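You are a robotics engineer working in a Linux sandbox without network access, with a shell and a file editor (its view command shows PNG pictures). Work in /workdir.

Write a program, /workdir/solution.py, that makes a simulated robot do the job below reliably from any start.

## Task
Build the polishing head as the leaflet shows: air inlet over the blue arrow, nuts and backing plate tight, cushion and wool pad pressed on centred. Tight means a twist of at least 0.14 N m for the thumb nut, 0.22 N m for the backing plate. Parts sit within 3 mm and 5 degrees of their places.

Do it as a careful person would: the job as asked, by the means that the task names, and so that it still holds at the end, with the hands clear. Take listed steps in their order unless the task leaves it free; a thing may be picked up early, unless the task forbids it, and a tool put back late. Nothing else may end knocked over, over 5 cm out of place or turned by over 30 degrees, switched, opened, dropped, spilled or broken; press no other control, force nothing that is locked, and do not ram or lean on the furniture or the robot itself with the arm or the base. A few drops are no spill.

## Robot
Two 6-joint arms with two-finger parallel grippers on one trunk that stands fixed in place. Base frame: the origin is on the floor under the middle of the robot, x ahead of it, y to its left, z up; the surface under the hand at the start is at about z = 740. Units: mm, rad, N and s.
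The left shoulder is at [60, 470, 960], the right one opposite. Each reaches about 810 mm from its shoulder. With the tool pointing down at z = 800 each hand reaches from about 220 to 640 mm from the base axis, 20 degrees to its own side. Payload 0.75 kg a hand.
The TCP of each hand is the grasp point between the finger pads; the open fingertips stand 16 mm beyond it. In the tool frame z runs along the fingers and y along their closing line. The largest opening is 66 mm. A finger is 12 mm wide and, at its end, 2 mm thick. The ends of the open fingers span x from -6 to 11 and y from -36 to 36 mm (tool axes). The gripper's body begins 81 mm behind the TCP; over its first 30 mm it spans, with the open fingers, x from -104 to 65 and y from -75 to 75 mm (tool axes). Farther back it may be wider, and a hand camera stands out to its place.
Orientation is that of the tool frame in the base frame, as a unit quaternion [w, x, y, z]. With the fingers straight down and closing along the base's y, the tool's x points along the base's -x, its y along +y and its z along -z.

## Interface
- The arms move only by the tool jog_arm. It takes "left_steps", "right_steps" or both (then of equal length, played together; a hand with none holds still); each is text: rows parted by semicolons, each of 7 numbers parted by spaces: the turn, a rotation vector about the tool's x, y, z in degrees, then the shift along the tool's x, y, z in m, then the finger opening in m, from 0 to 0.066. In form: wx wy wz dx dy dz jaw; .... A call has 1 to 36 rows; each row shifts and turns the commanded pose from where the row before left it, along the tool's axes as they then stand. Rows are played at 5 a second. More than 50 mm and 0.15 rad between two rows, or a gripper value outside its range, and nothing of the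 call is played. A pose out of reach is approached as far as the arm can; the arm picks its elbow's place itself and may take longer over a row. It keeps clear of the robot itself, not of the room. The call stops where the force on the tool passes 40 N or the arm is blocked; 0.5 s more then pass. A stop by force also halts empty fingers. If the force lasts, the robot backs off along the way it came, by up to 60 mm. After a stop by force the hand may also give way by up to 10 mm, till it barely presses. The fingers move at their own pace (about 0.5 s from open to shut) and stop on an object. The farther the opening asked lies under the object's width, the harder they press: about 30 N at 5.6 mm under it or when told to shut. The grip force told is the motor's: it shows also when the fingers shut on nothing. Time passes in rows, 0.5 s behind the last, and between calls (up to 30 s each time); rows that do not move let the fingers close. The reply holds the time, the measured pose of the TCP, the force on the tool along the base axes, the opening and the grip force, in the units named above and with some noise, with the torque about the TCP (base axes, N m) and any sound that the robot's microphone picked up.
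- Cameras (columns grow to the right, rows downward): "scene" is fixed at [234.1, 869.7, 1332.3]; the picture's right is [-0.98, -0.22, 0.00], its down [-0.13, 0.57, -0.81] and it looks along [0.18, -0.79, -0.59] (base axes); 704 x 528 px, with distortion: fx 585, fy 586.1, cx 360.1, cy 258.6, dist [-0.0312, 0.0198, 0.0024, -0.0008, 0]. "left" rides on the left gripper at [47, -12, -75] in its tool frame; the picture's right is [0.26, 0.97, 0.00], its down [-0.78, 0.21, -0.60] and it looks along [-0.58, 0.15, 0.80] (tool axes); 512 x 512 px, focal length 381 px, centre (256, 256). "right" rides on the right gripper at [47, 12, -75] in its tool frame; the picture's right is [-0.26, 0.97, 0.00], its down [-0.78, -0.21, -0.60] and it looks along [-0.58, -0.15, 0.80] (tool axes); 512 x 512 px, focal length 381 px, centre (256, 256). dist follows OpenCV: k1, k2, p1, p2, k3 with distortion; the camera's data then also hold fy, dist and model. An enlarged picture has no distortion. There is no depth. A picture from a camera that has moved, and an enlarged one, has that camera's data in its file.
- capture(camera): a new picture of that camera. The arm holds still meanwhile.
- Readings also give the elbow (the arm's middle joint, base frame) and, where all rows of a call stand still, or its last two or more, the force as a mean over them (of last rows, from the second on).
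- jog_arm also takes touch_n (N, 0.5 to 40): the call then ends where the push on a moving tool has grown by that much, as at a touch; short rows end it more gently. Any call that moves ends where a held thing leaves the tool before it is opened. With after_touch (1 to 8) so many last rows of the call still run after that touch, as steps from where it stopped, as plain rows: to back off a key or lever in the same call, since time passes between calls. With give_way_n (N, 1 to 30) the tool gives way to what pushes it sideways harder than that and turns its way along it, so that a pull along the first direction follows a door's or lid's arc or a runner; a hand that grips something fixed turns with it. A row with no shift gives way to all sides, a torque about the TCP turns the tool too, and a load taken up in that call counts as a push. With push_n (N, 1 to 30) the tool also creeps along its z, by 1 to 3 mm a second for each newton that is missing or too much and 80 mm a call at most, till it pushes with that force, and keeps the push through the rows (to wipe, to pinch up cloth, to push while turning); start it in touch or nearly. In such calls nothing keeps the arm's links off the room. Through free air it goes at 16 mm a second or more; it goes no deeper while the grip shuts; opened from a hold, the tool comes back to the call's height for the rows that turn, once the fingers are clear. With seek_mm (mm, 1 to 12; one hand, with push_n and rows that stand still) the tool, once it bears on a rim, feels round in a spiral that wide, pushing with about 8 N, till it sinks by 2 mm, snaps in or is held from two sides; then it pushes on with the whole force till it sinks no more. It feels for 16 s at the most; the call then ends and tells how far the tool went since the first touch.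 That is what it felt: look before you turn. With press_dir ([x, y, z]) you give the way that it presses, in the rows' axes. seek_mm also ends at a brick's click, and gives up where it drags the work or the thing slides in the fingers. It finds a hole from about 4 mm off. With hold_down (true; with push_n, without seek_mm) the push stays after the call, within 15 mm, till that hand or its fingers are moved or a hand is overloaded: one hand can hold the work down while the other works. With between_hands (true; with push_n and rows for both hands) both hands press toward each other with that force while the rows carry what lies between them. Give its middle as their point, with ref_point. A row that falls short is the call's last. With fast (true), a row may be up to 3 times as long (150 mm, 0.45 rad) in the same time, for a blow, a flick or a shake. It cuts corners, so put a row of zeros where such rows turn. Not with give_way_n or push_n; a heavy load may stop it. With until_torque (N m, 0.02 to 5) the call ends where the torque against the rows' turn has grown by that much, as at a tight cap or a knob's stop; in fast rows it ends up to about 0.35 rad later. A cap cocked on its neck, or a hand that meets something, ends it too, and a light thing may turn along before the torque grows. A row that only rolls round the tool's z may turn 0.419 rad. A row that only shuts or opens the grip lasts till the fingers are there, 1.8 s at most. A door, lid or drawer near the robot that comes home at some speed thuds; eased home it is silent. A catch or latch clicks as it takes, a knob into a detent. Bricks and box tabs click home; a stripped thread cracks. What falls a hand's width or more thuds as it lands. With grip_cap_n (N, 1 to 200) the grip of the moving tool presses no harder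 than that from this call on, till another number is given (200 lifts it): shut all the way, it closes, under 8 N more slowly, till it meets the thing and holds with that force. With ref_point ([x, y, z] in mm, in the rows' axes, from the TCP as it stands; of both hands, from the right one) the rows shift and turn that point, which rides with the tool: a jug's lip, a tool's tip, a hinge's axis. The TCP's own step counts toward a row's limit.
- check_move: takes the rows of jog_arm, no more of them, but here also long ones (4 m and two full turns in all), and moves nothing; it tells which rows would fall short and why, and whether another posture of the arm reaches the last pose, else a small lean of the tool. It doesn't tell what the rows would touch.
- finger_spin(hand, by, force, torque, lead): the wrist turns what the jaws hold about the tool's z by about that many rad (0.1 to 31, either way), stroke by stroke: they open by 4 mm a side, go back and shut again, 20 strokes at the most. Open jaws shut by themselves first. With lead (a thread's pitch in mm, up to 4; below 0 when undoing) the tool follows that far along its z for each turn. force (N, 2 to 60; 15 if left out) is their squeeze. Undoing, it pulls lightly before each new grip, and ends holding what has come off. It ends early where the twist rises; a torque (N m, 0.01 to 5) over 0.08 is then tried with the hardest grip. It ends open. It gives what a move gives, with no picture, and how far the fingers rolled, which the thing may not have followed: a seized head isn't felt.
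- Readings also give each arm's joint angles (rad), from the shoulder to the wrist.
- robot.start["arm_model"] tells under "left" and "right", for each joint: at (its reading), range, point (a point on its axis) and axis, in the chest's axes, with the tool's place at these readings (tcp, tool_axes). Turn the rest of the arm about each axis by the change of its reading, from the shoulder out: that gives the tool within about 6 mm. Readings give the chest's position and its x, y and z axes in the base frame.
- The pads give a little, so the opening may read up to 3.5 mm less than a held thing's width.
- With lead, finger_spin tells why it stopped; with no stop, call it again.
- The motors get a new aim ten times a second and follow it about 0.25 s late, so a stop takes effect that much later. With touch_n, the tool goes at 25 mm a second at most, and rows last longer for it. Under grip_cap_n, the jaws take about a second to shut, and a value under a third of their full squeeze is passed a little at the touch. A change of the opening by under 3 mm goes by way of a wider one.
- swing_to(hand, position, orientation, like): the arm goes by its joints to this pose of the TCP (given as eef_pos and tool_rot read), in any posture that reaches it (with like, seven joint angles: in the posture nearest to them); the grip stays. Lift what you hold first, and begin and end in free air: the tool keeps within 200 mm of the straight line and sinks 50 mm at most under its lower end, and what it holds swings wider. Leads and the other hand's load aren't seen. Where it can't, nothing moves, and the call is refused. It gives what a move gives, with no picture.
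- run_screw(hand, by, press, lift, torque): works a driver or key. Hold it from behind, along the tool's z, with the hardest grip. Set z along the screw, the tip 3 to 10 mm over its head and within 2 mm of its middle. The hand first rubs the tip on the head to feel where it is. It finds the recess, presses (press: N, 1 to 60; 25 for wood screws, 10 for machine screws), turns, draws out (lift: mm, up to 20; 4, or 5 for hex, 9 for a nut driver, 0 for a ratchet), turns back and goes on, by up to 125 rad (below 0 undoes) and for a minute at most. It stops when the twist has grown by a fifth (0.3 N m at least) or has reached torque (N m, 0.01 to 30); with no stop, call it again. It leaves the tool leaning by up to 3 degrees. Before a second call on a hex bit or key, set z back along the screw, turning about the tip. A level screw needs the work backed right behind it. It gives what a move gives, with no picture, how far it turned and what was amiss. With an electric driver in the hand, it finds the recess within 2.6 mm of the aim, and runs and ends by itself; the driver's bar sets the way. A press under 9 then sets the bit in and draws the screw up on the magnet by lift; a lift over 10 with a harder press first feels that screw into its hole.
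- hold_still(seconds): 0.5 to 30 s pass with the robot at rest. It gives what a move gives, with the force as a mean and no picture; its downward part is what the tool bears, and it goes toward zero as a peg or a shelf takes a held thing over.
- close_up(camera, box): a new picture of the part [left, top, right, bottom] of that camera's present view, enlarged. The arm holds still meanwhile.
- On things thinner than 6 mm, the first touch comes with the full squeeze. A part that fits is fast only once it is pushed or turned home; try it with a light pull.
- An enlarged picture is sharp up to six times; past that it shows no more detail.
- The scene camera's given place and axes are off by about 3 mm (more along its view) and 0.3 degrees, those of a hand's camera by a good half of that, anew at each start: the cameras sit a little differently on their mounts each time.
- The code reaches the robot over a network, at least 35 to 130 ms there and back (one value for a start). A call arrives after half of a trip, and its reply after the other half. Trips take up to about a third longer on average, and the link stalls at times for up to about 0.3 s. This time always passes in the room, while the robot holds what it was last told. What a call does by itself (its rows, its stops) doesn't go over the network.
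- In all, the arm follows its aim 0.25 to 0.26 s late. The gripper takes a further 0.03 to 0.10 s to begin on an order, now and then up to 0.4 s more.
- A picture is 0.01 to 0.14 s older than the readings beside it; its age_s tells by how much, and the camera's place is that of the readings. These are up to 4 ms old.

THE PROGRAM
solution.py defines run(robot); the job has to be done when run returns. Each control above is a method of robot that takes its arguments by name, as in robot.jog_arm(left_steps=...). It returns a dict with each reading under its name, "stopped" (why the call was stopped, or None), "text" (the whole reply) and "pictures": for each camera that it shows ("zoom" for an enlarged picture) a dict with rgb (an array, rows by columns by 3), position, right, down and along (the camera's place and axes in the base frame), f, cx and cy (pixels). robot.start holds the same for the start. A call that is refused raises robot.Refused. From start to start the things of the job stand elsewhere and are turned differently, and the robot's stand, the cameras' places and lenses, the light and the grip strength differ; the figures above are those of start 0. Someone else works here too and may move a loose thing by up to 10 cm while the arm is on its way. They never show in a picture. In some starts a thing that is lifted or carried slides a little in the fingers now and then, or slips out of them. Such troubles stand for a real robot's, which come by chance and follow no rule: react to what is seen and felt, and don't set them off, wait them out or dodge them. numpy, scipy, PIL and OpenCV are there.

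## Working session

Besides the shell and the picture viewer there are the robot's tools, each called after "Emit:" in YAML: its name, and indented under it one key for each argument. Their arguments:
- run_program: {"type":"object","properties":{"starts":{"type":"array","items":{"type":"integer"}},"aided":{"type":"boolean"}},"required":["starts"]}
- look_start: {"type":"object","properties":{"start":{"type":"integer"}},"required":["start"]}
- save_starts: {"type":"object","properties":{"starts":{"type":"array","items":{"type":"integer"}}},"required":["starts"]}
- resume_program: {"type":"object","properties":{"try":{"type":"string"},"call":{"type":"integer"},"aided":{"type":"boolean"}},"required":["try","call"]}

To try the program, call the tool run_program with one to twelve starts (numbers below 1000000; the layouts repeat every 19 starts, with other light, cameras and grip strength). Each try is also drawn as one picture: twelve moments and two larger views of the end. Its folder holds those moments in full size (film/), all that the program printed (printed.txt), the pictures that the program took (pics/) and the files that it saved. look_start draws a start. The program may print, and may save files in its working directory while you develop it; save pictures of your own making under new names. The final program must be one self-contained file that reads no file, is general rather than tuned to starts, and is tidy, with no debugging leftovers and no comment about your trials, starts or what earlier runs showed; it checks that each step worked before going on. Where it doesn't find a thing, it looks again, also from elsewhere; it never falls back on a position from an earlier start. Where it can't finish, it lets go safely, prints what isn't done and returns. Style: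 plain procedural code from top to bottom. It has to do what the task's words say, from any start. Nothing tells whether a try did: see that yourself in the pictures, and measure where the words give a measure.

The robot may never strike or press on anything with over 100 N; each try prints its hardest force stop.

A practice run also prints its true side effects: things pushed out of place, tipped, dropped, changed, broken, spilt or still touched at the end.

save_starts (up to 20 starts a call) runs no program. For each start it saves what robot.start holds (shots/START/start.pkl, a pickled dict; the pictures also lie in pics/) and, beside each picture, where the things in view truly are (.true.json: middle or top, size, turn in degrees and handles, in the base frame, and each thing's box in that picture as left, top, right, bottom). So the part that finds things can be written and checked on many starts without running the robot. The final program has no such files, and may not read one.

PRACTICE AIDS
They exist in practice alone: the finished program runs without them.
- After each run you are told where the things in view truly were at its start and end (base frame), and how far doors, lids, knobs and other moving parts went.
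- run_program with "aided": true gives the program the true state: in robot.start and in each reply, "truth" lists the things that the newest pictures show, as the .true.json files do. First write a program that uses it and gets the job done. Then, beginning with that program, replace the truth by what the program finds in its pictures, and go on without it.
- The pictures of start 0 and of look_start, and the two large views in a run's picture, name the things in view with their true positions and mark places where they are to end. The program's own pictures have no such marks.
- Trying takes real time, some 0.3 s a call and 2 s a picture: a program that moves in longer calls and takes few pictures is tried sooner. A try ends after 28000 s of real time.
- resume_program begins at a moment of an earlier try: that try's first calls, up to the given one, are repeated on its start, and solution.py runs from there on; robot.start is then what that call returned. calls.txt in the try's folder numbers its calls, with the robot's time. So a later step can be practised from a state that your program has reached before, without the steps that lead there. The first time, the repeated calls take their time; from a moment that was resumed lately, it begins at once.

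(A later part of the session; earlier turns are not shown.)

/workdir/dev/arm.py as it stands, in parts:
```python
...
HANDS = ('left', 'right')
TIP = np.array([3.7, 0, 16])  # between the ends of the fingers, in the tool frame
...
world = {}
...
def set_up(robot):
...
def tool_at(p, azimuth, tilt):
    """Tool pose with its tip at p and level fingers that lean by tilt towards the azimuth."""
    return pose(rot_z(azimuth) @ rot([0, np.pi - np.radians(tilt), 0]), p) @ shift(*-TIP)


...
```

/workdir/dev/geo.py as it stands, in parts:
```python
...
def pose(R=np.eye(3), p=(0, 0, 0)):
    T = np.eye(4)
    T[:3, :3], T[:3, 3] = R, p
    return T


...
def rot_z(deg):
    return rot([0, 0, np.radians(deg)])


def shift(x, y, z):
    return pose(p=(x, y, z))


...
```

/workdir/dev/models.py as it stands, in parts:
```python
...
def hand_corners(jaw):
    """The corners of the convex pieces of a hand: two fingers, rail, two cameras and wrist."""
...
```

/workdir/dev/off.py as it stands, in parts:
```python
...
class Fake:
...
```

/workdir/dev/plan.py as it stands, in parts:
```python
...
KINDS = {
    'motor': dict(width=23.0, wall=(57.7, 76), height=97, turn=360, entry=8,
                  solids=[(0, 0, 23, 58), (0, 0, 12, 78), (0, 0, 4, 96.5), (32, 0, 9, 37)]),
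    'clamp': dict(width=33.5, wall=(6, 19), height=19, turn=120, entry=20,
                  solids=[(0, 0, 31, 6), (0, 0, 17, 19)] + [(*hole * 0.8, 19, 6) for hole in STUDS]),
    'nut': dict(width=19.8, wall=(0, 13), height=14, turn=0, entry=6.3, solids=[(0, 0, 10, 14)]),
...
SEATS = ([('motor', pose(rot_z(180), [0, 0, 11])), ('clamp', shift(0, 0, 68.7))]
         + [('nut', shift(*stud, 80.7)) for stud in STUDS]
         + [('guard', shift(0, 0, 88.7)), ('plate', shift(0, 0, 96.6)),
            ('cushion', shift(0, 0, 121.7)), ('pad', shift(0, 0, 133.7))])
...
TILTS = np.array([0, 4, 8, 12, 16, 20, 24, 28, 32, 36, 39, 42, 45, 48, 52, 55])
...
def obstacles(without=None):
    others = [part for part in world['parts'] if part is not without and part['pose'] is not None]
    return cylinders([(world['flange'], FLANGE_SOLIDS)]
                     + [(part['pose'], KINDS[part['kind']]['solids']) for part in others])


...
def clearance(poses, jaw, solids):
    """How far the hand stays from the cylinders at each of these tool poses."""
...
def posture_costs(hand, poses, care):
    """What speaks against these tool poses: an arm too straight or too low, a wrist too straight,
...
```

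```bash
cd /workdir; cat dev/screw.py; cat dev/dbg.py; cat dev/mk.sh; cat dev/final.py; cat dev/x2.py; ls runs | tail -30
```

```text
# ---------------------------------------------------------------- screwing
# The fingers swing round the part's upright axis, so the tool may lean where
# the arm can't reach it from straight above. A post holds what the swings need.
# free: turns that are made in long strokes; step: degrees between readings of the twist
# after them; twist: the reading that counts as tight, with room for the wrist's friction.

THREADS = {'nut': dict(pitch=1.0, free=5.4, step=10, twist=0.24),
           'plate': dict(pitch=1.25, free=3.3, step=7, twist=0.34)}


def swing(post, azimuth, jaw, drop=0.0):
    n = int(abs(azimuth - post['azimuth']) / (7 - post['tilt'] / 10)) + 1
    follow(post['hand'], [grasp_pose(post['kind'], post['place'] - k * drop * UP,
                                     post['azimuth'] + k * (azimuth - post['azimuth']), post['tilt'], 4.5)
                          for k in np.linspace(0, 1, n + 1)[1:]], jaw)
    post.update(azimuth=azimuth, place=post['place'] - drop * UP)


def take_post(part):
    """Bring the open fingers round a part on its thread."""
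    hand, tilt, end, start = part['strokes'] = part['strokes'] or plan_strokes(part)
    kind = part['kind']
    log('POST', kind, hand, tilt, end, start)
    use(hand)
    above = raised(grasp_pose(kind, part['pose'][:3, 3], start, tilt, 4.5), 22)
    travel(hand, above, safe_height(), KINDS[kind]['width'] + 6)
    place = see_seated(hand, part)[0][:3, 3]
    reach_down(hand, grasp_pose(kind, place, start, tilt, 4.5))
    return dict(hand=hand, kind=kind, tilt=tilt, start=start, end=end, azimuth=start, place=place)


def turn(post, part, degrees):
    """Turn the part on clockwise; tells the twist that the wrist then feels."""
    hand, kind = post['hand'], post['kind']
    drop = degrees / 360 * THREADS[kind]['pitch']
    swing(post, post['azimuth'] - degrees, 0, drop)
    if not grips(hand, kind):
        raise Trouble('the fingers slipped off the ' + kind)
    part.update(turns=part['turns'] + degrees / 360, seat=raised(part['seat'], -drop), pose=raised(part['pose'], -drop))
    twist = -np.dot(reading('torque', hand), read_pose(hand)[:3, 2]) / np.cos(np.radians(post['tilt']))
    log('  turn', part['turns'], post['azimuth'], 'w', reading('grip_width', hand), 'T', twist, miss(hand), reading('force', hand), near_truth(part))
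    return twist


def bear_down(post):
    """Grip the part and lean on it lightly, so that it isn't lifted off before its thread has caught."""
    post['sunk'] = 3 + max(0, miss(post['hand'])[2])
    swing(post, post['azimuth'], 0, post['sunk'])


def swing_back(post):
    swing(post, post['start'], KINDS[post['kind']]['width'] + 6, -post.pop('sunk', 0))
    settle(post['hand'], side=1.5, height=1.5, turn=2, tries=3)


def run_down(part):
    """Turn the part on in long strokes till it is nearly home."""
    mount(part)
    post, thread = take_post(part), THREADS[part['kind']]
    while part['turns'] < thread['free'] - 0.05:
        if post['azimuth'] != post['start']:
            swing_back(post)
        if part['turns'] < 1:
            bear_down(post)
        part['idle'].append(turn(post, part, min(post['start'] - post['end'], 360 * (thread['free'] - part['turns']))))
    let_go(post['hand'], part)


def tighten(part):
    """Turn the part on in short steps till the twist is high twice, or the grip can give no more:
    then the part prises the fingers apart or rolls along them."""
    post, thread = take_post(part), THREADS[part['kind']]
    hand, idle, most = post['hand'], np.clip(np.median(part['idle']), -0.1, 0.05), thread['twist']
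    twists, widths, places, slips, slipping = [0], [], [], 0, False
    for _ in range(800 // thread['step']):
        if slipping or post['azimuth'] - thread['step'] < post['end']:
            swing_back(post)
            widths, places = [], []
        twists.append(turn(post, part, thread['step']) - idle)
        widths.append(reading('grip_width', hand))
        places.append(miss(hand)[:2])
        slipping = widths[-1] > min(widths) + 0.5 or norm(places[-1] - places[-3:][0]) > 2
        slips += slipping
        spent = slipping and (max(twists[-2:]) > 0.8 * most or slips > 2 and max(twists) > 0.65 * most)
        if spent or min(twists[-1], max(twists[-4:-1])) > most or twists[-1] > most + 0.08:
            log('TIGHT', part['kind'], 'idle', idle, 'turns', part['turns'], np.array(twists[-6:]), slipping, slips)
            print('The %s took %.2f N m after %.1f turns.' % (part['kind'], max(twists[-4:]), part['turns']))
            swing(post, post['azimuth'] - 0.8 * min(miss(hand)[5], 0), 0)  # let the wrist unwind
            return let_go(hand, part)
    raise Trouble('the %s does not get tight' % part['kind'])

# ---- dev only
import time,traceback,sys
RECORD=[]
NAMES={'air motor':'motor','clamp flange':'clamp','thumb nut':'nut','splash guard':'guard','backing plate':'plate','foam cushion':'cushion','small wool pad':'pad'}
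FITS=[0]; LOG=[]; SAVE=[True]; RESUME=None; STOP_AT=None
def truth_pose(t):
    p=np.array([*t['centre'][:2],740.]); a=0
    if t['name']=='air motor': a=t['yaw']-90; p-=rot_z(a)@[8.5,0,0]
    if t['name']=='clamp flange': a=t['yaw']+90; p-=rot_z(a)@[10,0,0]
    return pose(rot_z(a),p)
def note_fit(pic,group,fit,prior,blockers):
    FITS[0]+=1; T=fit['pose']; d=untwist(inv(prior)@T)
    LOG.append('     fit %d call %d %.2f n%d %s'%(FITS[0],CALLS[0],fit['score'],fit['count'],d))
    kinds=lambda g:[(next((k for k in SHAPES if SHAPES[k] is s),'hand'),A) for s,A in g]
    RECORD.append(dict(n=FITS[0],group=kinds(group),blockers=kinds(blockers),prior=prior,fit=fit['pose'],score=fit['score'],jaw=reading('grip_width',world['working']),camera=camera_pose(world['working']),flange=world['flange'],truth=world.get('truth'),by=sys._getframe(2).f_code.co_name))
    if SAVE[0]:
        im=(255*(pic['rgb'][:,:,::-1]/255.)**.7).astype(np.uint8).copy()
        P,D=edge_samples(group,T); ok=in_view(pic,group,T,P,blockers)
        for p in pixels(pic,apply(T,P[ok])): cv2.circle(im,(int(p[0]*16),int(p[1]*16)),14,(0,255,0),-1,cv2.LINE_AA,4)
        cv2.putText(im,'%d %.2f n%d'%(FITS[0],fit['score'],fit['count']),(4,500),0,.6,(0,255,255),2)
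        cv2.imwrite('fit%03d.jpg'%FITS[0],im,[cv2.IMWRITE_JPEG_QUALITY,80])
def log(*a):
    LOG.append('%.0f '%world['reply']['t']+' '.join(str(np.round(x,2)) if isinstance(x,(float,np.ndarray)) else str(x) for x in a))
def dump():
    pickle.dump(RECORD,open('fits.pkl','wb'))
    open('log.txt','w').write('\n'.join(LOG)+'\n')
def checkpoint(steps):
    pickle.dump((arms,{k:v for k,v in world.items() if k not in('robot','reply','lenses')},{c:{k:(v if k!='rgb' else v.shape) for k,v in p.items() if k not in('features','oriented')} for c,p in world['lenses'].items()},len(steps),CALLS[0]),open('ck_%02d.pkl'%len(steps),'wb'))
    log('STEP',len(steps),steps[0][0],'calls',CALLS[0],'cpu %.0f'%time.process_time())
    if STOP_AT==len(steps): raise Trouble('dev stop')
def resumed(robot,steps):
    if not RESUME: return steps
    a,w,l,n,CALLS[0]=pickle.load(open(RESUME,'rb')); arms.update(a); mine=world['parts']
    for p,q in zip(mine,w.pop('parts')): p.update(q)
    for p in l.values(): p['rgb']=np.zeros(p['rgb'],np.uint8)
    world.update(w); world.setdefault('failed_grasps',[]); world.update(robot=robot,reply=robot.start,lenses=l)
    return steps[-n:]
_set_up=set_up
def set_up(robot):
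    if RESUME: world.update(robot=robot,reply=robot.start)
    else: _set_up(robot)
CALLS=[0]
_call=call
def call(name,**a):
    r=_call(name,**a); CALLS[0]+=1
    if r.get('stopped'): log('STOPPED',name,r['stopped'][:75],'|',reading('grip_width',world['working']),apply(tool_pose(world['working']),TIP))
    for line in r['text'].split('\n'):
        if name=='jog_arm' and not line.startswith(('left_','right_','chest','t:','stopped','left joints allow','right joints allow')): log('SOUND',line)
    if 'truth' in r: world['truth']=r['truth']
    return r
def truth(name): return [(t['centre'],{k:t[k] for k in t if k not in('name','centre','size','box','handles')}) for t in world.get('truth',[]) if NAMES.get(t['name'])==name]
def snap(name,p,half=90):
    lens=world['lenses']['scene']; C=inv(picture_pose(lens))
    z=enlarged('scene',apply(C,[np.array(p)+[x,y,z] for x in(-half,half) for y in(-half,half) for z in(0,2*half)]))
    cv2.imwrite('snap_%s.jpg'%name,(255*(z['rgb'][:,:,::-1]/255.)**.7).astype(np.uint8))
def final_snap():
    park(world['working']); snap('end',world['flange'][:3,3],70)
def near_truth(part):
    p=(world['flange']@part['seat'])[:2,3]
    return [(t[0],t[1].get('yaw'),t[1].get('tilt')) for t in truth(part['name']) if norm(np.array(t[0][:2])-p)<25]
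_run=run
def run(robot):
    try: _run(robot)
    except Exception: LOG.append(traceback.format_exc()); raise
    finally: dump()
_find_parts=find_parts
def find_parts(*a,**k):
    _find_parts(*a,**k)
    for p in world['parts']:
        if p['pose'] is None: log('MISSING',p['kind'],truth(p['kind']))
#!/bin/bash
# usage: mk.sh ['python line' ...]   (extra lines are appended, e.g. RESUME='...')
cd /workdir/dev; cat geo.py head0.py shapes.py fit.py models.py arm.py plan.py see.py survey.py job.py screw.py main.py dbg.py > ../solution.py
for l in "$@"; do echo "$l" >> ../solution.py; done
python3 -m py_compile ../solution.py
import re,py_compile
HEAD='''"""Builds the polishing head in the leaflet's order: motor, clamp flange, thumb nuts, splash guard,
backing plate, cushion and wool pad.

The hand cameras find every part by fitting its edges. Views of the mounting flange tell how each arm's
readings are off. Each part is seen before it is gripped, in the fingers and on its seat; the screwed
ones are turned till the wrist feels them tight. After a failed step the hand backs off, looks again and
tries anew.
"""
'''
s=''.join(open('/workdir/dev/%s.py'%f).read() for f in 'geo shapes fit models arm plan see survey job screw main'.split())
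s=s.replace('from scipy.spatial.transform import Rotation','from scipy.optimize import least_squares\nfrom scipy.spatial import ConvexHull\nfrom scipy.spatial.transform import Rotation')
s=s.replace('import numpy as np\nimport cv2\n','import cv2\nimport numpy as np\n')
s='\n'.join(l for l in s.split('\n') if not l.strip().startswith(('log(','note_fit(','checkpoint(','steps = resumed(','final_snap()')))
s=re.sub(r'\n+(# -{20,})',r'\n\n\n\1',s)
s=re.sub(r'(# -{20,} [^\n]*\n(?:#[^\n]*\n)*)\n+(def |class )',r'\1\n\2',s)
open('/workdir/solution.py','w').write(HEAD+s.rstrip('\n')+'\n')
py_compile.compile('/workdir/solution.py',doraise=True)
def run_down(part): pass
def tighten(part): pass
SEATS[-2:]=[(k,raised(T,4.9)) for k,T in SEATS[-2:]]
052_start66
052_start67
052_start68
052_start69
052_start70
052_start71
053_start65
053_start70
053_start72
053_start73
053_start74
053_start75
053_start76
053_start77
053_start78
053_start79
053_start80
053_start81
054_start84
054_start85
054_start86
054_start87
054_start88
054_start89
054_start90
054_start91
054_start92
054_start93
054_start94
054_start95
```

```bash
cd /workdir; for d in runs/054_*; do echo "== $d"; cut -c1-150 $d/printed.txt | tr '\n' '|' | cut -c1-900; echo; done
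```

```text
== runs/054_start84
The nut took 0.25 N m after 6.5 turns.|The nut took 0.24 N m after 6.4 turns.|The nut took 0.20 N m after 6.3 turns.|The nut took 0.22 N m after 6.5 turns.|The nut took 0.24 N m after 6.9 turns.|The nut took 0.24 N m after 6.9 turns.|The plate took 0.54 N m after 4.1 turns.|The polishing head is built.|

== runs/054_start85
The nut took 0.26 N m after 6.7 turns.|The nut took 0.25 N m after 5.9 turns.|The nut took 0.23 N m after 6.3 turns.|The nut took 0.23 N m after 6.7 turns.|The nut took 0.27 N m after 6.1 turns.|The nut took 0.27 N m after 6.5 turns.|The plate took 0.46 N m after 4.1 turns.|The polishing head is built.|

== runs/054_start86
The nut took 0.21 N m after 6.6 turns.|The nut took 0.28 N m after 6.0 turns.|The nut took 0.17 N m after 6.5 turns.|The nut took 0.20 N m after 7.0 turns.|The nut took 0.27 N m after 6.3 turns.|The nut took 0.19 N m after 6.7 turns.|The plate took 0.48 N m after 4.3 turns.|The polishing head is built.|

== runs/054_start87
The nut took 0.32 N m after 6.3 turns.|The nut took 0.28 N m after 5.9 turns.|The nut took 0.26 N m after 6.0 turns.|The nut took 0.35 N m after 6.5 turns.|The nut took 0.30 N m after 6.1 turns.|The nut took 0.30 N m after 6.1 turns.|Setback: the plate is not where it was|The plate took 0.49 N m after 4.1 turns.|The polishing head is built.|

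== runs/054_start88
The nut took 0.31 N m after 6.2 turns.|The nut took 0.31 N m after 5.9 turns.|The nut took 0.28 N m after 6.2 turns.|The nut took 0.29 N m after 6.3 turns.|The nut took 0.22 N m after 6.1 turns.|The nut took 0.24 N m after 6.4 turns.|Setback: the guard is not where it was|The plate took 0.60 N m after 4.1 turns.|Setback: the cushion sits badly|Setback: the pad sits badly|The polishing head is built.|

== runs/054_start89
The nut took 0.22 N m after 6.5 turns.|The nut took 0.29 N m after 5.9 turns.|The nut took 0.28 N m after 6.2 turns.|The nut took 0.23 N m after 6.8 turns.|The nut took 0.28 N m after 6.1 turns.|The nut took 0.16 N m after 6.4 turns.|The plate took 0.54 N m after 4.2 turns.|The polishing head is built.|

== runs/054_start90
Setback: the nut is not where it was|Setback: the fingers landed on something|Setback: the fingers landed on something|Setback: the fingers landed on something|Setback: the fingers landed on something|Setback: the fingers landed on something|Gave up, as the fingers landed on something. Not done: put on the nut, run a nut down, tighten a nut, put on the guard, put on the plate, run the plat|

== runs/054_start91
The nut took 0.36 N m after 6.6 turns.|The nut took 0.25 N m after 6.1 turns.|The nut took 0.31 N m after 6.0 turns.|The nut took 0.30 N m after 6.7 turns.|The nut took 0.30 N m after 6.3 turns.|The nut took 0.30 N m after 6.2 turns.|The plate took 0.42 N m after 4.2 turns.|The polishing head is built.|

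== runs/054_start92
Setback: the motor is not in the fingers|Setback: the right arm was stopped: stopped in row 8 (right hand): the held thing left the tool; the commanded pose is now the measured one|The nut took 0.21 N m after 6.4 turns.|The nut took 0.19 N m after 6.3 turns.|The nut took 0.25 N m after 6.2 turns.|The nut took 0.22 N m after 7.1 turns.|The nut took 0.20 N m after 6.9 turns.|The nut took 0.23 N m after 6.6 turns.|Setback: the work is not where it was|The plate took 0.53 N m after 4.2 turns.|The polishing head is built.|

== runs/054_start93
The nut took 0.26 N m after 6.5 turns.|The nut took 0.31 N m after 6.2 turns.|The nut took 0.29 N m after 6.1 turns.|The nut took 0.30 N m after 6.7 turns.|The nut took 0.28 N m after 6.3 turns.|The nut took 0.32 N m after 6.3 turns.|The plate took 0.45 N m after 4.1 turns.|The polishing head is built.|

== runs/054_start94
The nut took 0.29 N m after 6.6 turns.|The nut took 0.23 N m after 6.2 turns.|The nut took 0.22 N m after 6.1 turns.|The nut took 0.22 N m after 7.1 turns.|The nut took 0.22 N m after 6.5 turns.|The nut took 0.19 N m after 6.8 turns.|The plate took 0.46 N m after 4.1 turns.|The polishing head is built.|

== runs/054_start95
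The nut took 0.22 N m after 6.4 turns.|The nut took 0.27 N m after 6.0 turns.|The nut took 0.28 N m after 6.2 turns.|The nut took 0.27 N m after 6.6 turns.|The nut took 0.29 N m after 6.2 turns.|The nut took 0.31 N m after 6.4 turns.|The plate took 0.54 N m after 4.2 turns.|The polishing head is built.|
```

```bash
cd /workdir; cat /tmp/zone.py; cat dev/off.py; sed -n 1,141p dev/models.py | grep -n -A32 "def hand_corners"; cat runs/054_start90/calls.txt | sed -n '1,3p'; wc -l runs/054_start90/calls.txt; ls runs/054_start90 runs/054_start90/film
```

```text
exec(open('/workdir/dev/off.py').read())
set_up(Fake(14)); world.update(failed_grasps=[],furniture=np.zeros((0,4)),working='left')
for fy in (70,170,-80):
  for k in (4,6,8):
    F=shift(490,fy,740); kind=SEATS[k][0]
    parts=[dict(kind=n,name=n,seat=s,pose=F@s,seated=True) for n,s in SEATS[:k]]
    world.update(flange=F,parts=parts); sol=obstacles()
    print('fixture y',fy,kind); ys=range(fy-160,fy+161,20); print('     '+''.join('%5d'%y for y in ys))
    for x in (570,590,610,630,650,670):
        print('%4d '%x+''.join('%5s'%('#' if max(abs(x-490),abs(y-fy))<65+KINDS[kind]['width']/2 else '%d'%min(999,grasp_costs(kind,np.array([x,y,740.]),sol,opening(kind),0.3,10).min())) for y in ys))
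import sys,json,pickle,glob,time
for f in('geo','head0','shapes','fit','models','arm','plan'): exec(open('/workdir/dev/%s.py'%f).read())
_v=open('/workdir/dev/vis.py').read(); exec(_v[_v.index('def overlay'):])
NAMES={'air motor':'motor','clamp flange':'clamp','thumb nut':'nut','splash guard':'guard','backing plate':'plate','foam cushion':'cushion','small wool pad':'pad'}
def truth_pose(t):
    p=np.array([*t['centre'][:2],740.]); a=0
    if t['name']=='air motor': a=t['yaw']-90; p-=rot_z(a)@[8.5,0,0]
    if t['name']=='clamp flange': a=t['yaw']+90; p-=rot_z(a)@[10,0,0]
    return pose(rot_z(a),p)
def truth_of(s):
    names={}
    for f in glob.glob(f'/workdir/shots/{s}/pics/*.true.json'):
        j=json.load(open(f))
        for t in j if isinstance(j,list) else j.get('things',[]): names[(t['name'],tuple(t['centre'])[:2])]=t
    return list(names.values())
class Fake:
    def __init__(s,n): s.start=pickle.load(open(f'/workdir/shots/{n}/start.pkl','rb'))
115:def hand_corners(jaw):
116-    """The corners of the convex pieces of a hand: two fingers, rail, two cameras and wrist."""
117-    sections = ((16, -1.5, 9, -0.2, 1.5), (-34, -20, 26.5, 4.3, 24.5), (-52, -28, 32, 6, 28), (-72, -22, 22, 6, 28))
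118-    fingers = [[[x, side * (jaw / 2 + y), z] for z, *sides in sections for x, y in box(*sides)] for side in (1, -1)]
119-    blocks = ((-97, -72, -30, 18, -77, 77), (-96, -70, 20, 68, -25, 25),
120-              (-148, -100, -106, -38, -45, 45), (-235, -97, -40, 35, -35, 35))
121-    return fingers + [[[x, y, z] for z in (z0, z1) for x, y in box(*sides)] for z0, z1, *sides in blocks]
122-
123-
124-def bulk(pieces):
125-    s = new_shape()
126-    for corners in pieces:
127-        add_solid(s, corners)
128-    return s
129-
130-
131-SHAPES = {
132-    'flange': flange_shape(),
133-    'motor': motor_shape(),
134-    'clamp': clamp_shape(),
135-    'nut': turned_shape([(9.9, 4, 13.3, 10)], [(9.2, 14, 40), (9.9, 4, 40), (3.3, 14, 20)]),
136-    'guard': turned_shape([(29, 5, 17, 5)], [(29, 17, 64), (26.4, 17, 64), (29, 5, 64)]),
137-    'plate': turned_shape([(25.7, 18.8, 29.3, 6), (10.5, 0, 18.8, 6)],
138-                          [(24.6, 30, 72), (25.7, 18.8, 72), (10.5, 0, 24)]),
139-    'cushion': turned_shape([(26, 1.1, 11.45, 6)], [(25.45, 12, 72), (26, 1.1, 72)]),
140-    'pad': pad_shape(),
141-}
1 3.6 s jog_arm
2 6.9 s jog_arm
3 7.7 s swing_to
457 runs/054_start90/calls.txt
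runs/054_start90:
calls.txt
film
film.png
pics
printed.txt
solution.py

runs/054_start90/film:
00_0s.png
01_26s.png
02_49s.png
03_85s.png
04_115s.png
05_147s.png
06_187s.png
07_242s.png
08_300s.png
09_421s.png
10_518s.png
11_619s.png
```

```bash
cd /workdir; time python3 /tmp/zone2.py 2>&1 | head -26
```

```text
rolls (0,) fixture y 70 nut
       -90  -70  -50  -30  -10   10   30   50   70   90  110  130  150
 570     0    0    0    0    0    1   21    2    0    1    1    0    0
 590     0    0    0    0    0    1    6    2    0    0    0    0    0
 610     0    0    0    0    1    4   11   10    1    0    0    0    0
 630     0    0    0    1    4   11    4    3    2    0    0    0    0
 650     0    1    2    6  514  519    7    2    1    0    0    0    0
 670     1    4    8  518  536  540  518    8    3    1    0    0    0
rolls (0,) fixture y 70 pad
       -90  -70  -50  -30  -10   10   30   50   70   90  110  130  150
 570     0    0    0    0    #    #    #    #    #    #    #    #    #
 590     0    0    0    0    0    1    5    7    0    0    0    0    0
 610     0    0    0    0    1    3    9    4    0    0    0    0    0
 630     0    0    0    1    3   10    7    3    1    0    0    0    0
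 650     0    1    2    5  512  516    6    2    1    0    0    0    0
 670     1    3    7  515  532  535  516    7    3    1    0    0    0
rolls (0,) fixture y -80 nut
      -150 -130 -110  -90  -70  -50  -30  -10   10   30   50   70   90
 570     0    0    1    0    1    3   11    0    0    0    0    0    0
 590     0    0    0    0    0    6    4    1    0    0    0    0    0
 610     0    0    0    0    2   17   10    4    1    0    0    0    0
 630     0    0    0    0    2    3    4   11    4    1    0    0    0
 650     0    0    0    0    1    2    8  524  514    6    2    1    0
 670     0    0    0    1    4    8  519  543  536  517    8    3    1
rolls (-40, -20, 0, 20, 40) fixture y 70 nut
       -90  -70  -50  -30  -10   10   30   50   70   90  110  130  150
real	3m6.847s
user	2m37.578s
sys	0m19.710s
```

```bash
cd /workdir; time python3 /tmp/zone.py 2>&1 | head -50; sed -n '330,457p' runs/054_start90/calls.txt | awk '{printf "%s:%s:%s ", $1,$2,substr($4,1,3)} END {print ""}'
```

```text
fixture y 70 nut
       -90  -70  -50  -30  -10   10   30   50   70   90  110  130  150  170  190  210  230
 570     0    0    0    0   12  101  104  104  102   75   67   32    1    0    0    0    0
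 590     0    0    0    1    1   44   75   45    3    3    4    1    0    0    0    0    0
 610     0    0    1    1    3   12   90   77    9    1    1    0    0    0    0    0    0
 630     1    1    2    4   10  131   10    6    2    1    0    0    0    0    0    0    0
 650     1    2    6  513  526  534  517    7    2    1    1    0    0    0    0    0    0
 670     4    8  517  533  576  593  533  517    8    4    2    1    1    0    0    0    0
fixture y 70 plate
       -90  -70  -50  -30  -10   10   30   50   70   90  110  130  150  170  190  210  230
 570     0    0    0    1    #    #    #    #    #    #    #    #    #    0    0    0    0
 590     0    0    0    1    2    3   12  100   25    3    2    1    0    0    0    0    0
 610     0    0    1    1    2    6   57   49    3    1    0    0    0    0    0    0    0
 630     0    1    1    3    7   93    5    2    2    1    0    0    0    0    0    0    0
 650     1    2    4   10  521  527   12    4    2    1    1    0    0    0    0    0    0
 670     2    6  513  527  570  583  527  513    6    2    1    1    1    0    0    0    0
fixture y 70 pad
       -90  -70  -50  -30  -10   10   30   50   70   90  110  130  150  170  190  210  230
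 570     0    0    0    1    #    #    #    #    #    #    #    #    #    0    0    0    0
 590     0    0    0    1   12   70   75  105  102   37   48    2    0    0    0    0    0
 610     0    0    1    1    5   22   90   77   12    2    1    0    0    0    0    0    0
 630     1    1    2    4   11  131   10    6    2    1    0    0    0    0    0    0    0
 650     1    2    6  513  526  534  517    7    2    1    1    0    0    0    0    0    0
 670     4    8  517  533  576  593  533  517    8    4    2    1    1    0    0    0    0
fixture y 170 nut
        10   30   50   70   90  110  130  150  170  190  210  230  250  270  290  310  330
 570     1    0    0    1    7   32   84  101   60   45   17    0    0    0    0    0    0
 590     1    1    0    0    1    2   40    5    1    1    0    0    0    0    0    0    0
 610     3    1    1    1    0    1    1    1    0    0    0    0    0    0    0    0    0
 630    10    5    2    1    1    1    1    0    0    0    0    0    0    0    0    0    0
 650   526  513    6    2    1    1    1    0    0    0    0    0    0    0    0    0    0
 670   575  533  517    8    4    2    1    1    0    0    0    0    0    0    0    0    0
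fixture y 170 plate
        10   30   50   70   90  110  130  150  170  190  210  230  250  270  290  310  330
 570     0    0    0    1    #    #    #    #    #    #    #    #    #    0    0    0    0
 590     1    1    0    0    1    3   45   36    9    2    0    0    0    0    0    0    0
 610     2    1    1    0    0    1    1    1    1    0    0    0    0    0    0    0    0
 630     7    3    1    1    1    1    0    0    0    0    0    0    0    0    0    0    0
 650   520   10    4    2    1    1    0    0    0    0    0    0    0    0    0    0    0
 670   569  527  513    6    2    1    1    1    0    0    0    0    0    0    0    0    0
fixture y 170 pad
        10   30   50   70   90  110  130  150  170  190  210  230  250  270  290  310  330
 570     1    0    0    1    #    #    #    #    #    #    #    #    #    0    0    0    0
 590     1    1    0    0    1    7   55   67   28    2    0    0    0    0    0    0    0
 610     3    1    1    1    0    1    2    1    1    0    0    0    0    0    0    0    0
 630    10    5    2    1    1    1    1    0    0    0    0    0    0    0    0    0    0
 650   526  513    6    2    1    1    1    0    0    0    0    0    0    0    0    0    0
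 670   575  533  517    8    4    2    1    1    0    0    0    0    0    0    0    0    0
fixture y -80 nut
      -240 -220 -200 -180 -160 -140 -120 -100  -80  -60  -40  -20    0   20   40   60   80
330:441.3:jog 331:442.1:jog 332:443.0:jog 333:443.8:jog 334:444.9:jog 335:445.9:jog 336:446.9:jog 337:447.9:jog 338:449.1:jog 339:450.8:jog 340:451.9:hol 341:452.0:clo 342:458.2:jog 343:459.3:hol 344:459.4:clo 345:460.7:jog 346:461.5:jog 347:462.4:jog 348:463.2:jog 349:464.1:jog 350:464.9:jog 351:465.8:jog 352:466.6:jog 353:467.4:jog 354:468.4:jog 355:469.6:jog 356:471.2:jog 357:480.1:jog 358:481.2:jog 359:488.8:jog 360:489.9:hol 361:490.1:clo 362:491.7:jog 363:492.5:jog 364:493.4:jog 365:494.2:jog 366:495.0:jog 367:495.8:jog 368:496.9:jog 369:497.9:jog 370:498.9:jog 371:499.9:jog 372:501.2:jog 373:502.8:jog 374:503.9:hol 375:504.0:clo 376:508.0:jog 377:509.1:hol 378:509.2:clo 379:510.4:hol 380:510.5:clo 381:512.1:jog 382:512.9:jog 383:513.7:jog 384:514.5:jog 385:515.3:jog 386:516.2:jog 387:517.0:jog 388:517.9:jog 389:518.7:jog 390:519.7:jog 391:520.5:jog 392:521.3:jog 393:522.1:jog 394:522.9:jog 395:523.8:jog 396:524.7:jog 397:525.7:jog 398:527.3:jog 399:528.4:hol 400:528.5:clo 401:529.8:hol 402:529.9:clo 403:535.5:jog 404:536.6:hol 405:536.7:clo 406:538.3:jog 407:539.3:jog 408:540.1:jog 409:541.0:jog 410:541.9:jog 411:543.5:hol 412:547.1:jog 413:550.6:jog 414:551.8:hol 415:551.9:clo 416:553.4:jog 417:554.4:jog 418:555.3:jog 419:556.1:jog 420:557.0:jog 421:558.5:hol 422:562.2:jog 423:565.9:jog 424:567.0:hol 425:567.1:clo 426:568.7:jog 427:569.5:jog 428:570.3:jog 429:571.1:jog 430:571.9:jog 431:573.6:hol 432:577.2:jog 433:580.8:jog 434:581.9:hol 435:582.0:clo 436:583.5:jog 437:584.4:jog 438:585.3:jog 439:586.1:jog 440:587.0:jog 441:588.6:hol 442:592.2:jog 443:595.8:jog 444:596.9:hol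 445:597.0:clo 446:598.6:jog 447:599.6:jog 448:600.6:jog 449:601.7:jog 450:602.7:jog 451:603.5:jog 452:604.3:jog 453:605.1:jog 454:606.0:jog 455:607.6:hol 456:611.2:jog 457:618.5:jog 
real	0m48.550s
user	0m44.491s
sys	0m4.246s
```

View /workdir/runs/054_start90/film/11_619s.png

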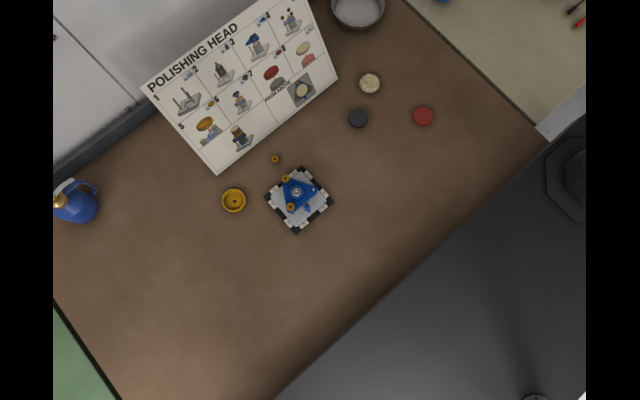

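```bash
cd /workdir; cat > /tmp/zone3.py <<'E'
exec(open('/workdir/dev/off.py').read())
import sys
set_up(Fake(14)); world.update(failed_grasps=[],furniture=np.zeros((0,4)),working='left')
def best(kind,p,sol,AZ,TL,depth,extra):
    low,high=KINDS[kind]['wall']
    poses=np.array([[tool_at(p+rot_z(a)@[5.2*np.cos(np.radians(t))+1,0,high-depth+5.2*np.sin(np.radians(t))],a,t) for a in AZ] for t in TL])
    room=clearance(poses,min(66,KINDS[kind]['width']+extra),sol)
    lowest=(np.concatenate(hand_corners(0)[2:])@poses[...,:3,:3].swapaxes(-1,-2)+poses[...,None,:3,3])[...,2].min(-1)-740
    room=np.minimum(room,lowest)
    cost=3*np.maximum(1-room/10,0)**2+10*np.clip(1.5-room,0,9)
    return min((cost+posture_costs(h,poses,.3)).min() for h in HANDS)
v=int(sys.argv[1])
AZ,TL,depth,extra=[(np.arange(-130,131,10),TILTS[5:],4,16),(np.arange(-130,131,5),TILTS[5:],4,10),(np.arange(-130,131,5),np.arange(20,66,3),4,10),(np.arange(-130,131,5),np.arange(20,66,3),7,10)][v]
for fy,k in ((70,4),(70,8),(70,6)):
    F=shift(490,fy,740); kind=SEATS[k][0]
    parts=[dict(kind=n,name=n,seat=s,pose=F@s,seated=True) for n,s in SEATS[:k]]
    world.update(flange=F,parts=parts); sol=obstacles()
    print('variant',v,'fixture y',fy,kind); ys=range(-30,131,20); print('     '+''.join('%5d'%y for y in ys))
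    for x in (570,590,610,630):
        print('%4d '%x+''.join('%5s'%('#' if max(abs(x-490),abs(y-fy))<65+KINDS[kind]['width']/2 else '%d'%min(999,best(kind,np.array([x,y,740.]),sol,AZ,TL,depth,extra))) for y in ys))
E
nproc; for v in 0 1 2 3; do OMP_NUM_THREADS=1 python3 /tmp/zone3.py $v > /tmp/z$v.txt 2>&1 & done; wait; paste /tmp/z0.txt /tmp/z1.txt | expand -t 56; paste /tmp/z2.txt /tmp/z3.txt | expand -t 56
```

```text
2
variant 0 fixture y 70 nut                              variant 1 fixture y 70 nut
       -30  -10   10   30   50   70   90  110  130             -30  -10   10   30   50   70   90  110  130
 570     0   11   36   50  102   65   39   27   34       570     0    1   36   46  102   50   26    5   18
 590     0    1    3   11   27    1    0    1    0       590     0    0    2   11    7    1    0    0    0
 610     0    2    6   76   52    4    0    0    0       610     0    2    6   46   42    2    0    0    0
 630     2    6  100    5    2    2    0    0    0       630     2    6  100    5    2    2    0    0    0
variant 0 fixture y 70 pad                              variant 1 fixture y 70 pad
       -30  -10   10   30   50   70   90  110  130             -30  -10   10   30   50   70   90  110  130
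 570     0    #    #    #    #    #    #    #    #       570     0    #    #    #    #    #    #    #    #
 590     0    4   44   58  101   87   34   12    1       590     0    3   27   36   97   62   28   12    1
 610     0    3    8   76   52    5    0    0    0       610     0    3    7   46   42    2    0    0    0
 630     2    6  100    5    2    2    0    0    0       630     2    6  100    5    2    2    0    0    0
variant 0 fixture y 70 plate                            variant 1 fixture y 70 plate
       -30  -10   10   30   50   70   90  110  130             -30  -10   10   30   50   70   90  110  130
 570     0    #    #    #    #    #    #    #    #       570     0    #    #    #    #    #    #    #    #
 590     0    0    1    4   90    5    1    0    0       590     0    0    1    3   73    5    0    0    0
 610     0    1    3   39    7    1    0    0    0       610     0    1    3    3    3    0    0    0    0
 630     1    3    9    3    1    1    0    0    0       630     1    3    8    3    1    0    0    0    0
variant 2 fixture y 70 nut                              variant 3 fixture y 70 nut
       -30  -10   10   30   50   70   90  110  130             -30  -10   10   30   50   70   90  110  130
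 570     0    1   35   45   75   49   25    5   18       570     0    1   66   78  102   72   48   37   37
 590     0    0    3    9    5    1    0    0    0       590     0    0    7   39    9    1    1    0    0
 610     0    2    6   48   41    2    0    0    0       610     0    2    7   45   49    2    0    0    0
 630     2    7   26    5    2    1    0    0    0       630     3    8  118    6    3    1    0    0    0
variant 2 fixture y 70 pad                              variant 3 fixture y 70 pad
       -30  -10   10   30   50   70   90  110  130             -30  -10   10   30   50   70   90  110  130
 570     0    #    #    #    #    #    #    #    #       570     0    #    #    #    #    #    #    #    #
 590     0    3   26   36   78   67   28   10    1       590     0    3   27   41   98   79   38   17    1
 610     0    3    7   48   41    2    0    0    0       610     0    3    8   45   49    2    1    0    0
 630     2    7   26    5    2    1    0    0    0       630     3    8  118    6    3    1    0    0    0
variant 2 fixture y 70 plate                            variant 3 fixture y 70 plate
       -30  -10   10   30   50   70   90  110  130             -30  -10   10   30   50   70   90  110  130
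 570     0    #    #    #    #    #    #    #    #       570     0    #    #    #    #    #    #    #    #
 590     0    0    1    3   64    5    0    0    0       590     0    0    1    4   75    5    1    0    0
 610     0    1    3    2    3    0    0    0    0       610     0    1    3    8    3    0    0    0    0
 630     1    3    7    2    1    0    0    0    0       630     1    3    8    3    1    0    0    0    0
```

```bash
cd /workdir; cat > /tmp/zone4.py <<'E'
exec(open('/workdir/dev/off.py').read())
import sys
set_up(Fake(14)); world.update(failed_grasps=[],furniture=np.zeros((0,4)),working='left')
CORNER=np.array([9.,0,16])
AZ=np.arange(-130,131,5); TL=np.arange(20,66,3)
def best(kind,p,sol,back,rolls):
    base=np.array([[tool_at(np.zeros(3),0,t)@shift(*TIP)@pose(rot_z(r))@shift(*-CORNER) for t in TL] for r in rolls])
    base=shift(-back,0,KINDS[kind]['height'])@base
    poses=shift(*p)@np.array([pose(rot_z(a)) for a in AZ])@base[:,:,None]
    pc=np.array([posture_costs(h,poses,.3) for h in HANDS]).min(0)
    ok=pc<8
    if not ok.any(): return -99
    P=poses[ok]
    room=clearance(P,0,sol)
    lowest=(np.concatenate(hand_corners(0)[2:])@P[...,:3,:3].swapaxes(-1,-2)+P[...,None,:3,3])[...,2].min(-1)-740
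    return np.minimum(room,lowest).max()
for v in map(int,sys.argv[1:]):
  back,rolls=[(0,[0]),(3,[0]),(0,[-20,0,20]),(0,[-40,-20,0,20,40])][v]
  for fy,k in ((70,4),(70,8)):
    F=shift(490,fy,740)@pose(rot_z(0)); kind=SEATS[k][0]
    parts=[dict(kind=n,name=n,seat=s,pose=F@s,seated=True) for n,s in SEATS[:k]]
    world.update(flange=F,parts=parts); sol=obstacles()
    print('room: back',back,'rolls',len(rolls),kind); ys=range(-10,111,10); print('     '+''.join('%4d'%y for y in ys))
    for x in (570,585,600,615,630):
        print('%4d '%x+''.join('%4s'%('#' if max(abs(x-490),abs(y-fy))<65+KINDS[kind]['width']/2 else '%d'%min(99,best(kind,np.array([x,y,740.]),sol,back*(1 if k==4 else 4),rolls))) for y in ys))
E
OMP_NUM_THREADS=1 python3 /tmp/zone4.py 0 2 > /tmp/z0.txt 2>&1 & OMP_NUM_THREADS=1 python3 /tmp/zone4.py 1 3 > /tmp/z1.txt 2>&1 ; wait; paste /tmp/z0.txt /tmp/z1.txt | expand -t 64
```

```text
room: back 0 rolls 1 nut                                        room: back 3 rolls 1 nut
      -10   0  10  20  30  40  50  60  70  80  90 100 110             -10   0  10  20  30  40  50  60  70  80  90 100 110
 570   15  11   7   3   2   1   4   6   7  10   5   6   6        570   17  12   7   3   3   2   4   7   9   9   5   6   6
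 585   25  20  15   9   6   2   8  11  15  12  14  14  15        585   26  20  16  10   7   4   9  13  15  13  14  14  15
 600   32  27  23  13   7  -1   4  14  17  17  19  22  26        600   33  28  24  13  10   0   6  16  16  17  20  23  27
 615   34  29  18  -2  -2   0   2   5  18  19  22  30  35        615   34  31  24  13  -3  -1   0   8  18  19  24  32  36
 630   29 -99  -6   3   3   4   3   4   9  18  24  27  34        630   34  25   0   4   1   3   3   7  14  19  24  29  36
room: back 0 rolls 1 pad                                        room: back 3 rolls 1 pad
      -10   0  10  20  30  40  50  60  70  80  90 100 110             -10   0  10  20  30  40  50  60  70  80  90 100 110
 570    #   #   #   #   #   #   #   #   #   #   #   #   #        570    #   #   #   #   #   #   #   #   #   #   #   #   #
 585   25  20  18  11  10   0  -1  11  14  13  14  15  16        585   31  25  19  16   9   7  12  14  13  15  15  17  19
 600   33  30  23  15   8  -1   1  12  16  17  19  22  27        600   38  31  30  24  14   9  13  15  17  20  23  27  29
 615   38  33  23  13   0   2   4   7  19  21  27  31  36        615   44  40  33  25  15   2  17  18  21  27  31  36  38
 630   33  28   0   3   4   4   3   6  14  21  26  33  38        630   41  34  29  18   1   4   9  15  22  28  35  39  42
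room: back 0 rolls 3 nut                                        room: back 0 rolls 5 nut
      -10   0  10  20  30  40  50  60  70  80  90 100 110             -10   0  10  20  30  40  50  60  70  80  90 100 110
 570   18  12   7   3   3   4   7   6   8  10   7   6   6        570   19  12   7   3   3   4   7   6   8  10   9   6   6
 585   29  22  15  13   8   7   9  12  16  15  15  14  15        585   29  22  15  13   9   7  11  14  16  16  16  15  15
 600   32  27  23  15   9   1   6  14  17  20  24  24  26        600   32  27  23  18  12   7  10  20  21  23  24  24  26
 615   34  29  22   0   1   7   7  14  20  26  29  31  35        615   34  29  23   0   3   9  13  15  24  28  30  31  35
 630   29 -13  -3   3   5   9  14  15  15  20  26  31  36        630   33  22   0   3   5   9  14  20  23  27  32  34  36
room: back 0 rolls 3 pad                                        room: back 0 rolls 5 pad
      -10   0  10  20  30  40  50  60  70  80  90 100 110             -10   0  10  20  30  40  50  60  70  80  90 100 110
 570    #   #   #   #   #   #   #   #   #   #   #   #   #        570    #   #   #   #   #   #   #   #   #   #   #   #   #
 585   29  22  18  13  10   7   9  12  15  16  17  16  17        585   29  22  18  13  12   8  11  14  17  17  17  16  17
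 600   33  30  25  17  13   2   6  15  20  23  25  28  27        600   33  30  25  21  15   9   8  15  21  23  25  28  27
 615   38  33  24  15   2   8   9  17  23  27  30  32  36        615   38  33  25  16   3  11  17  18  23  27  30  32  36
 630   33  28   0   5   8   9  16  15  16  23  29  35  39        630   36  28   0   5   8  10  17  23  23  27  29  35  39
```

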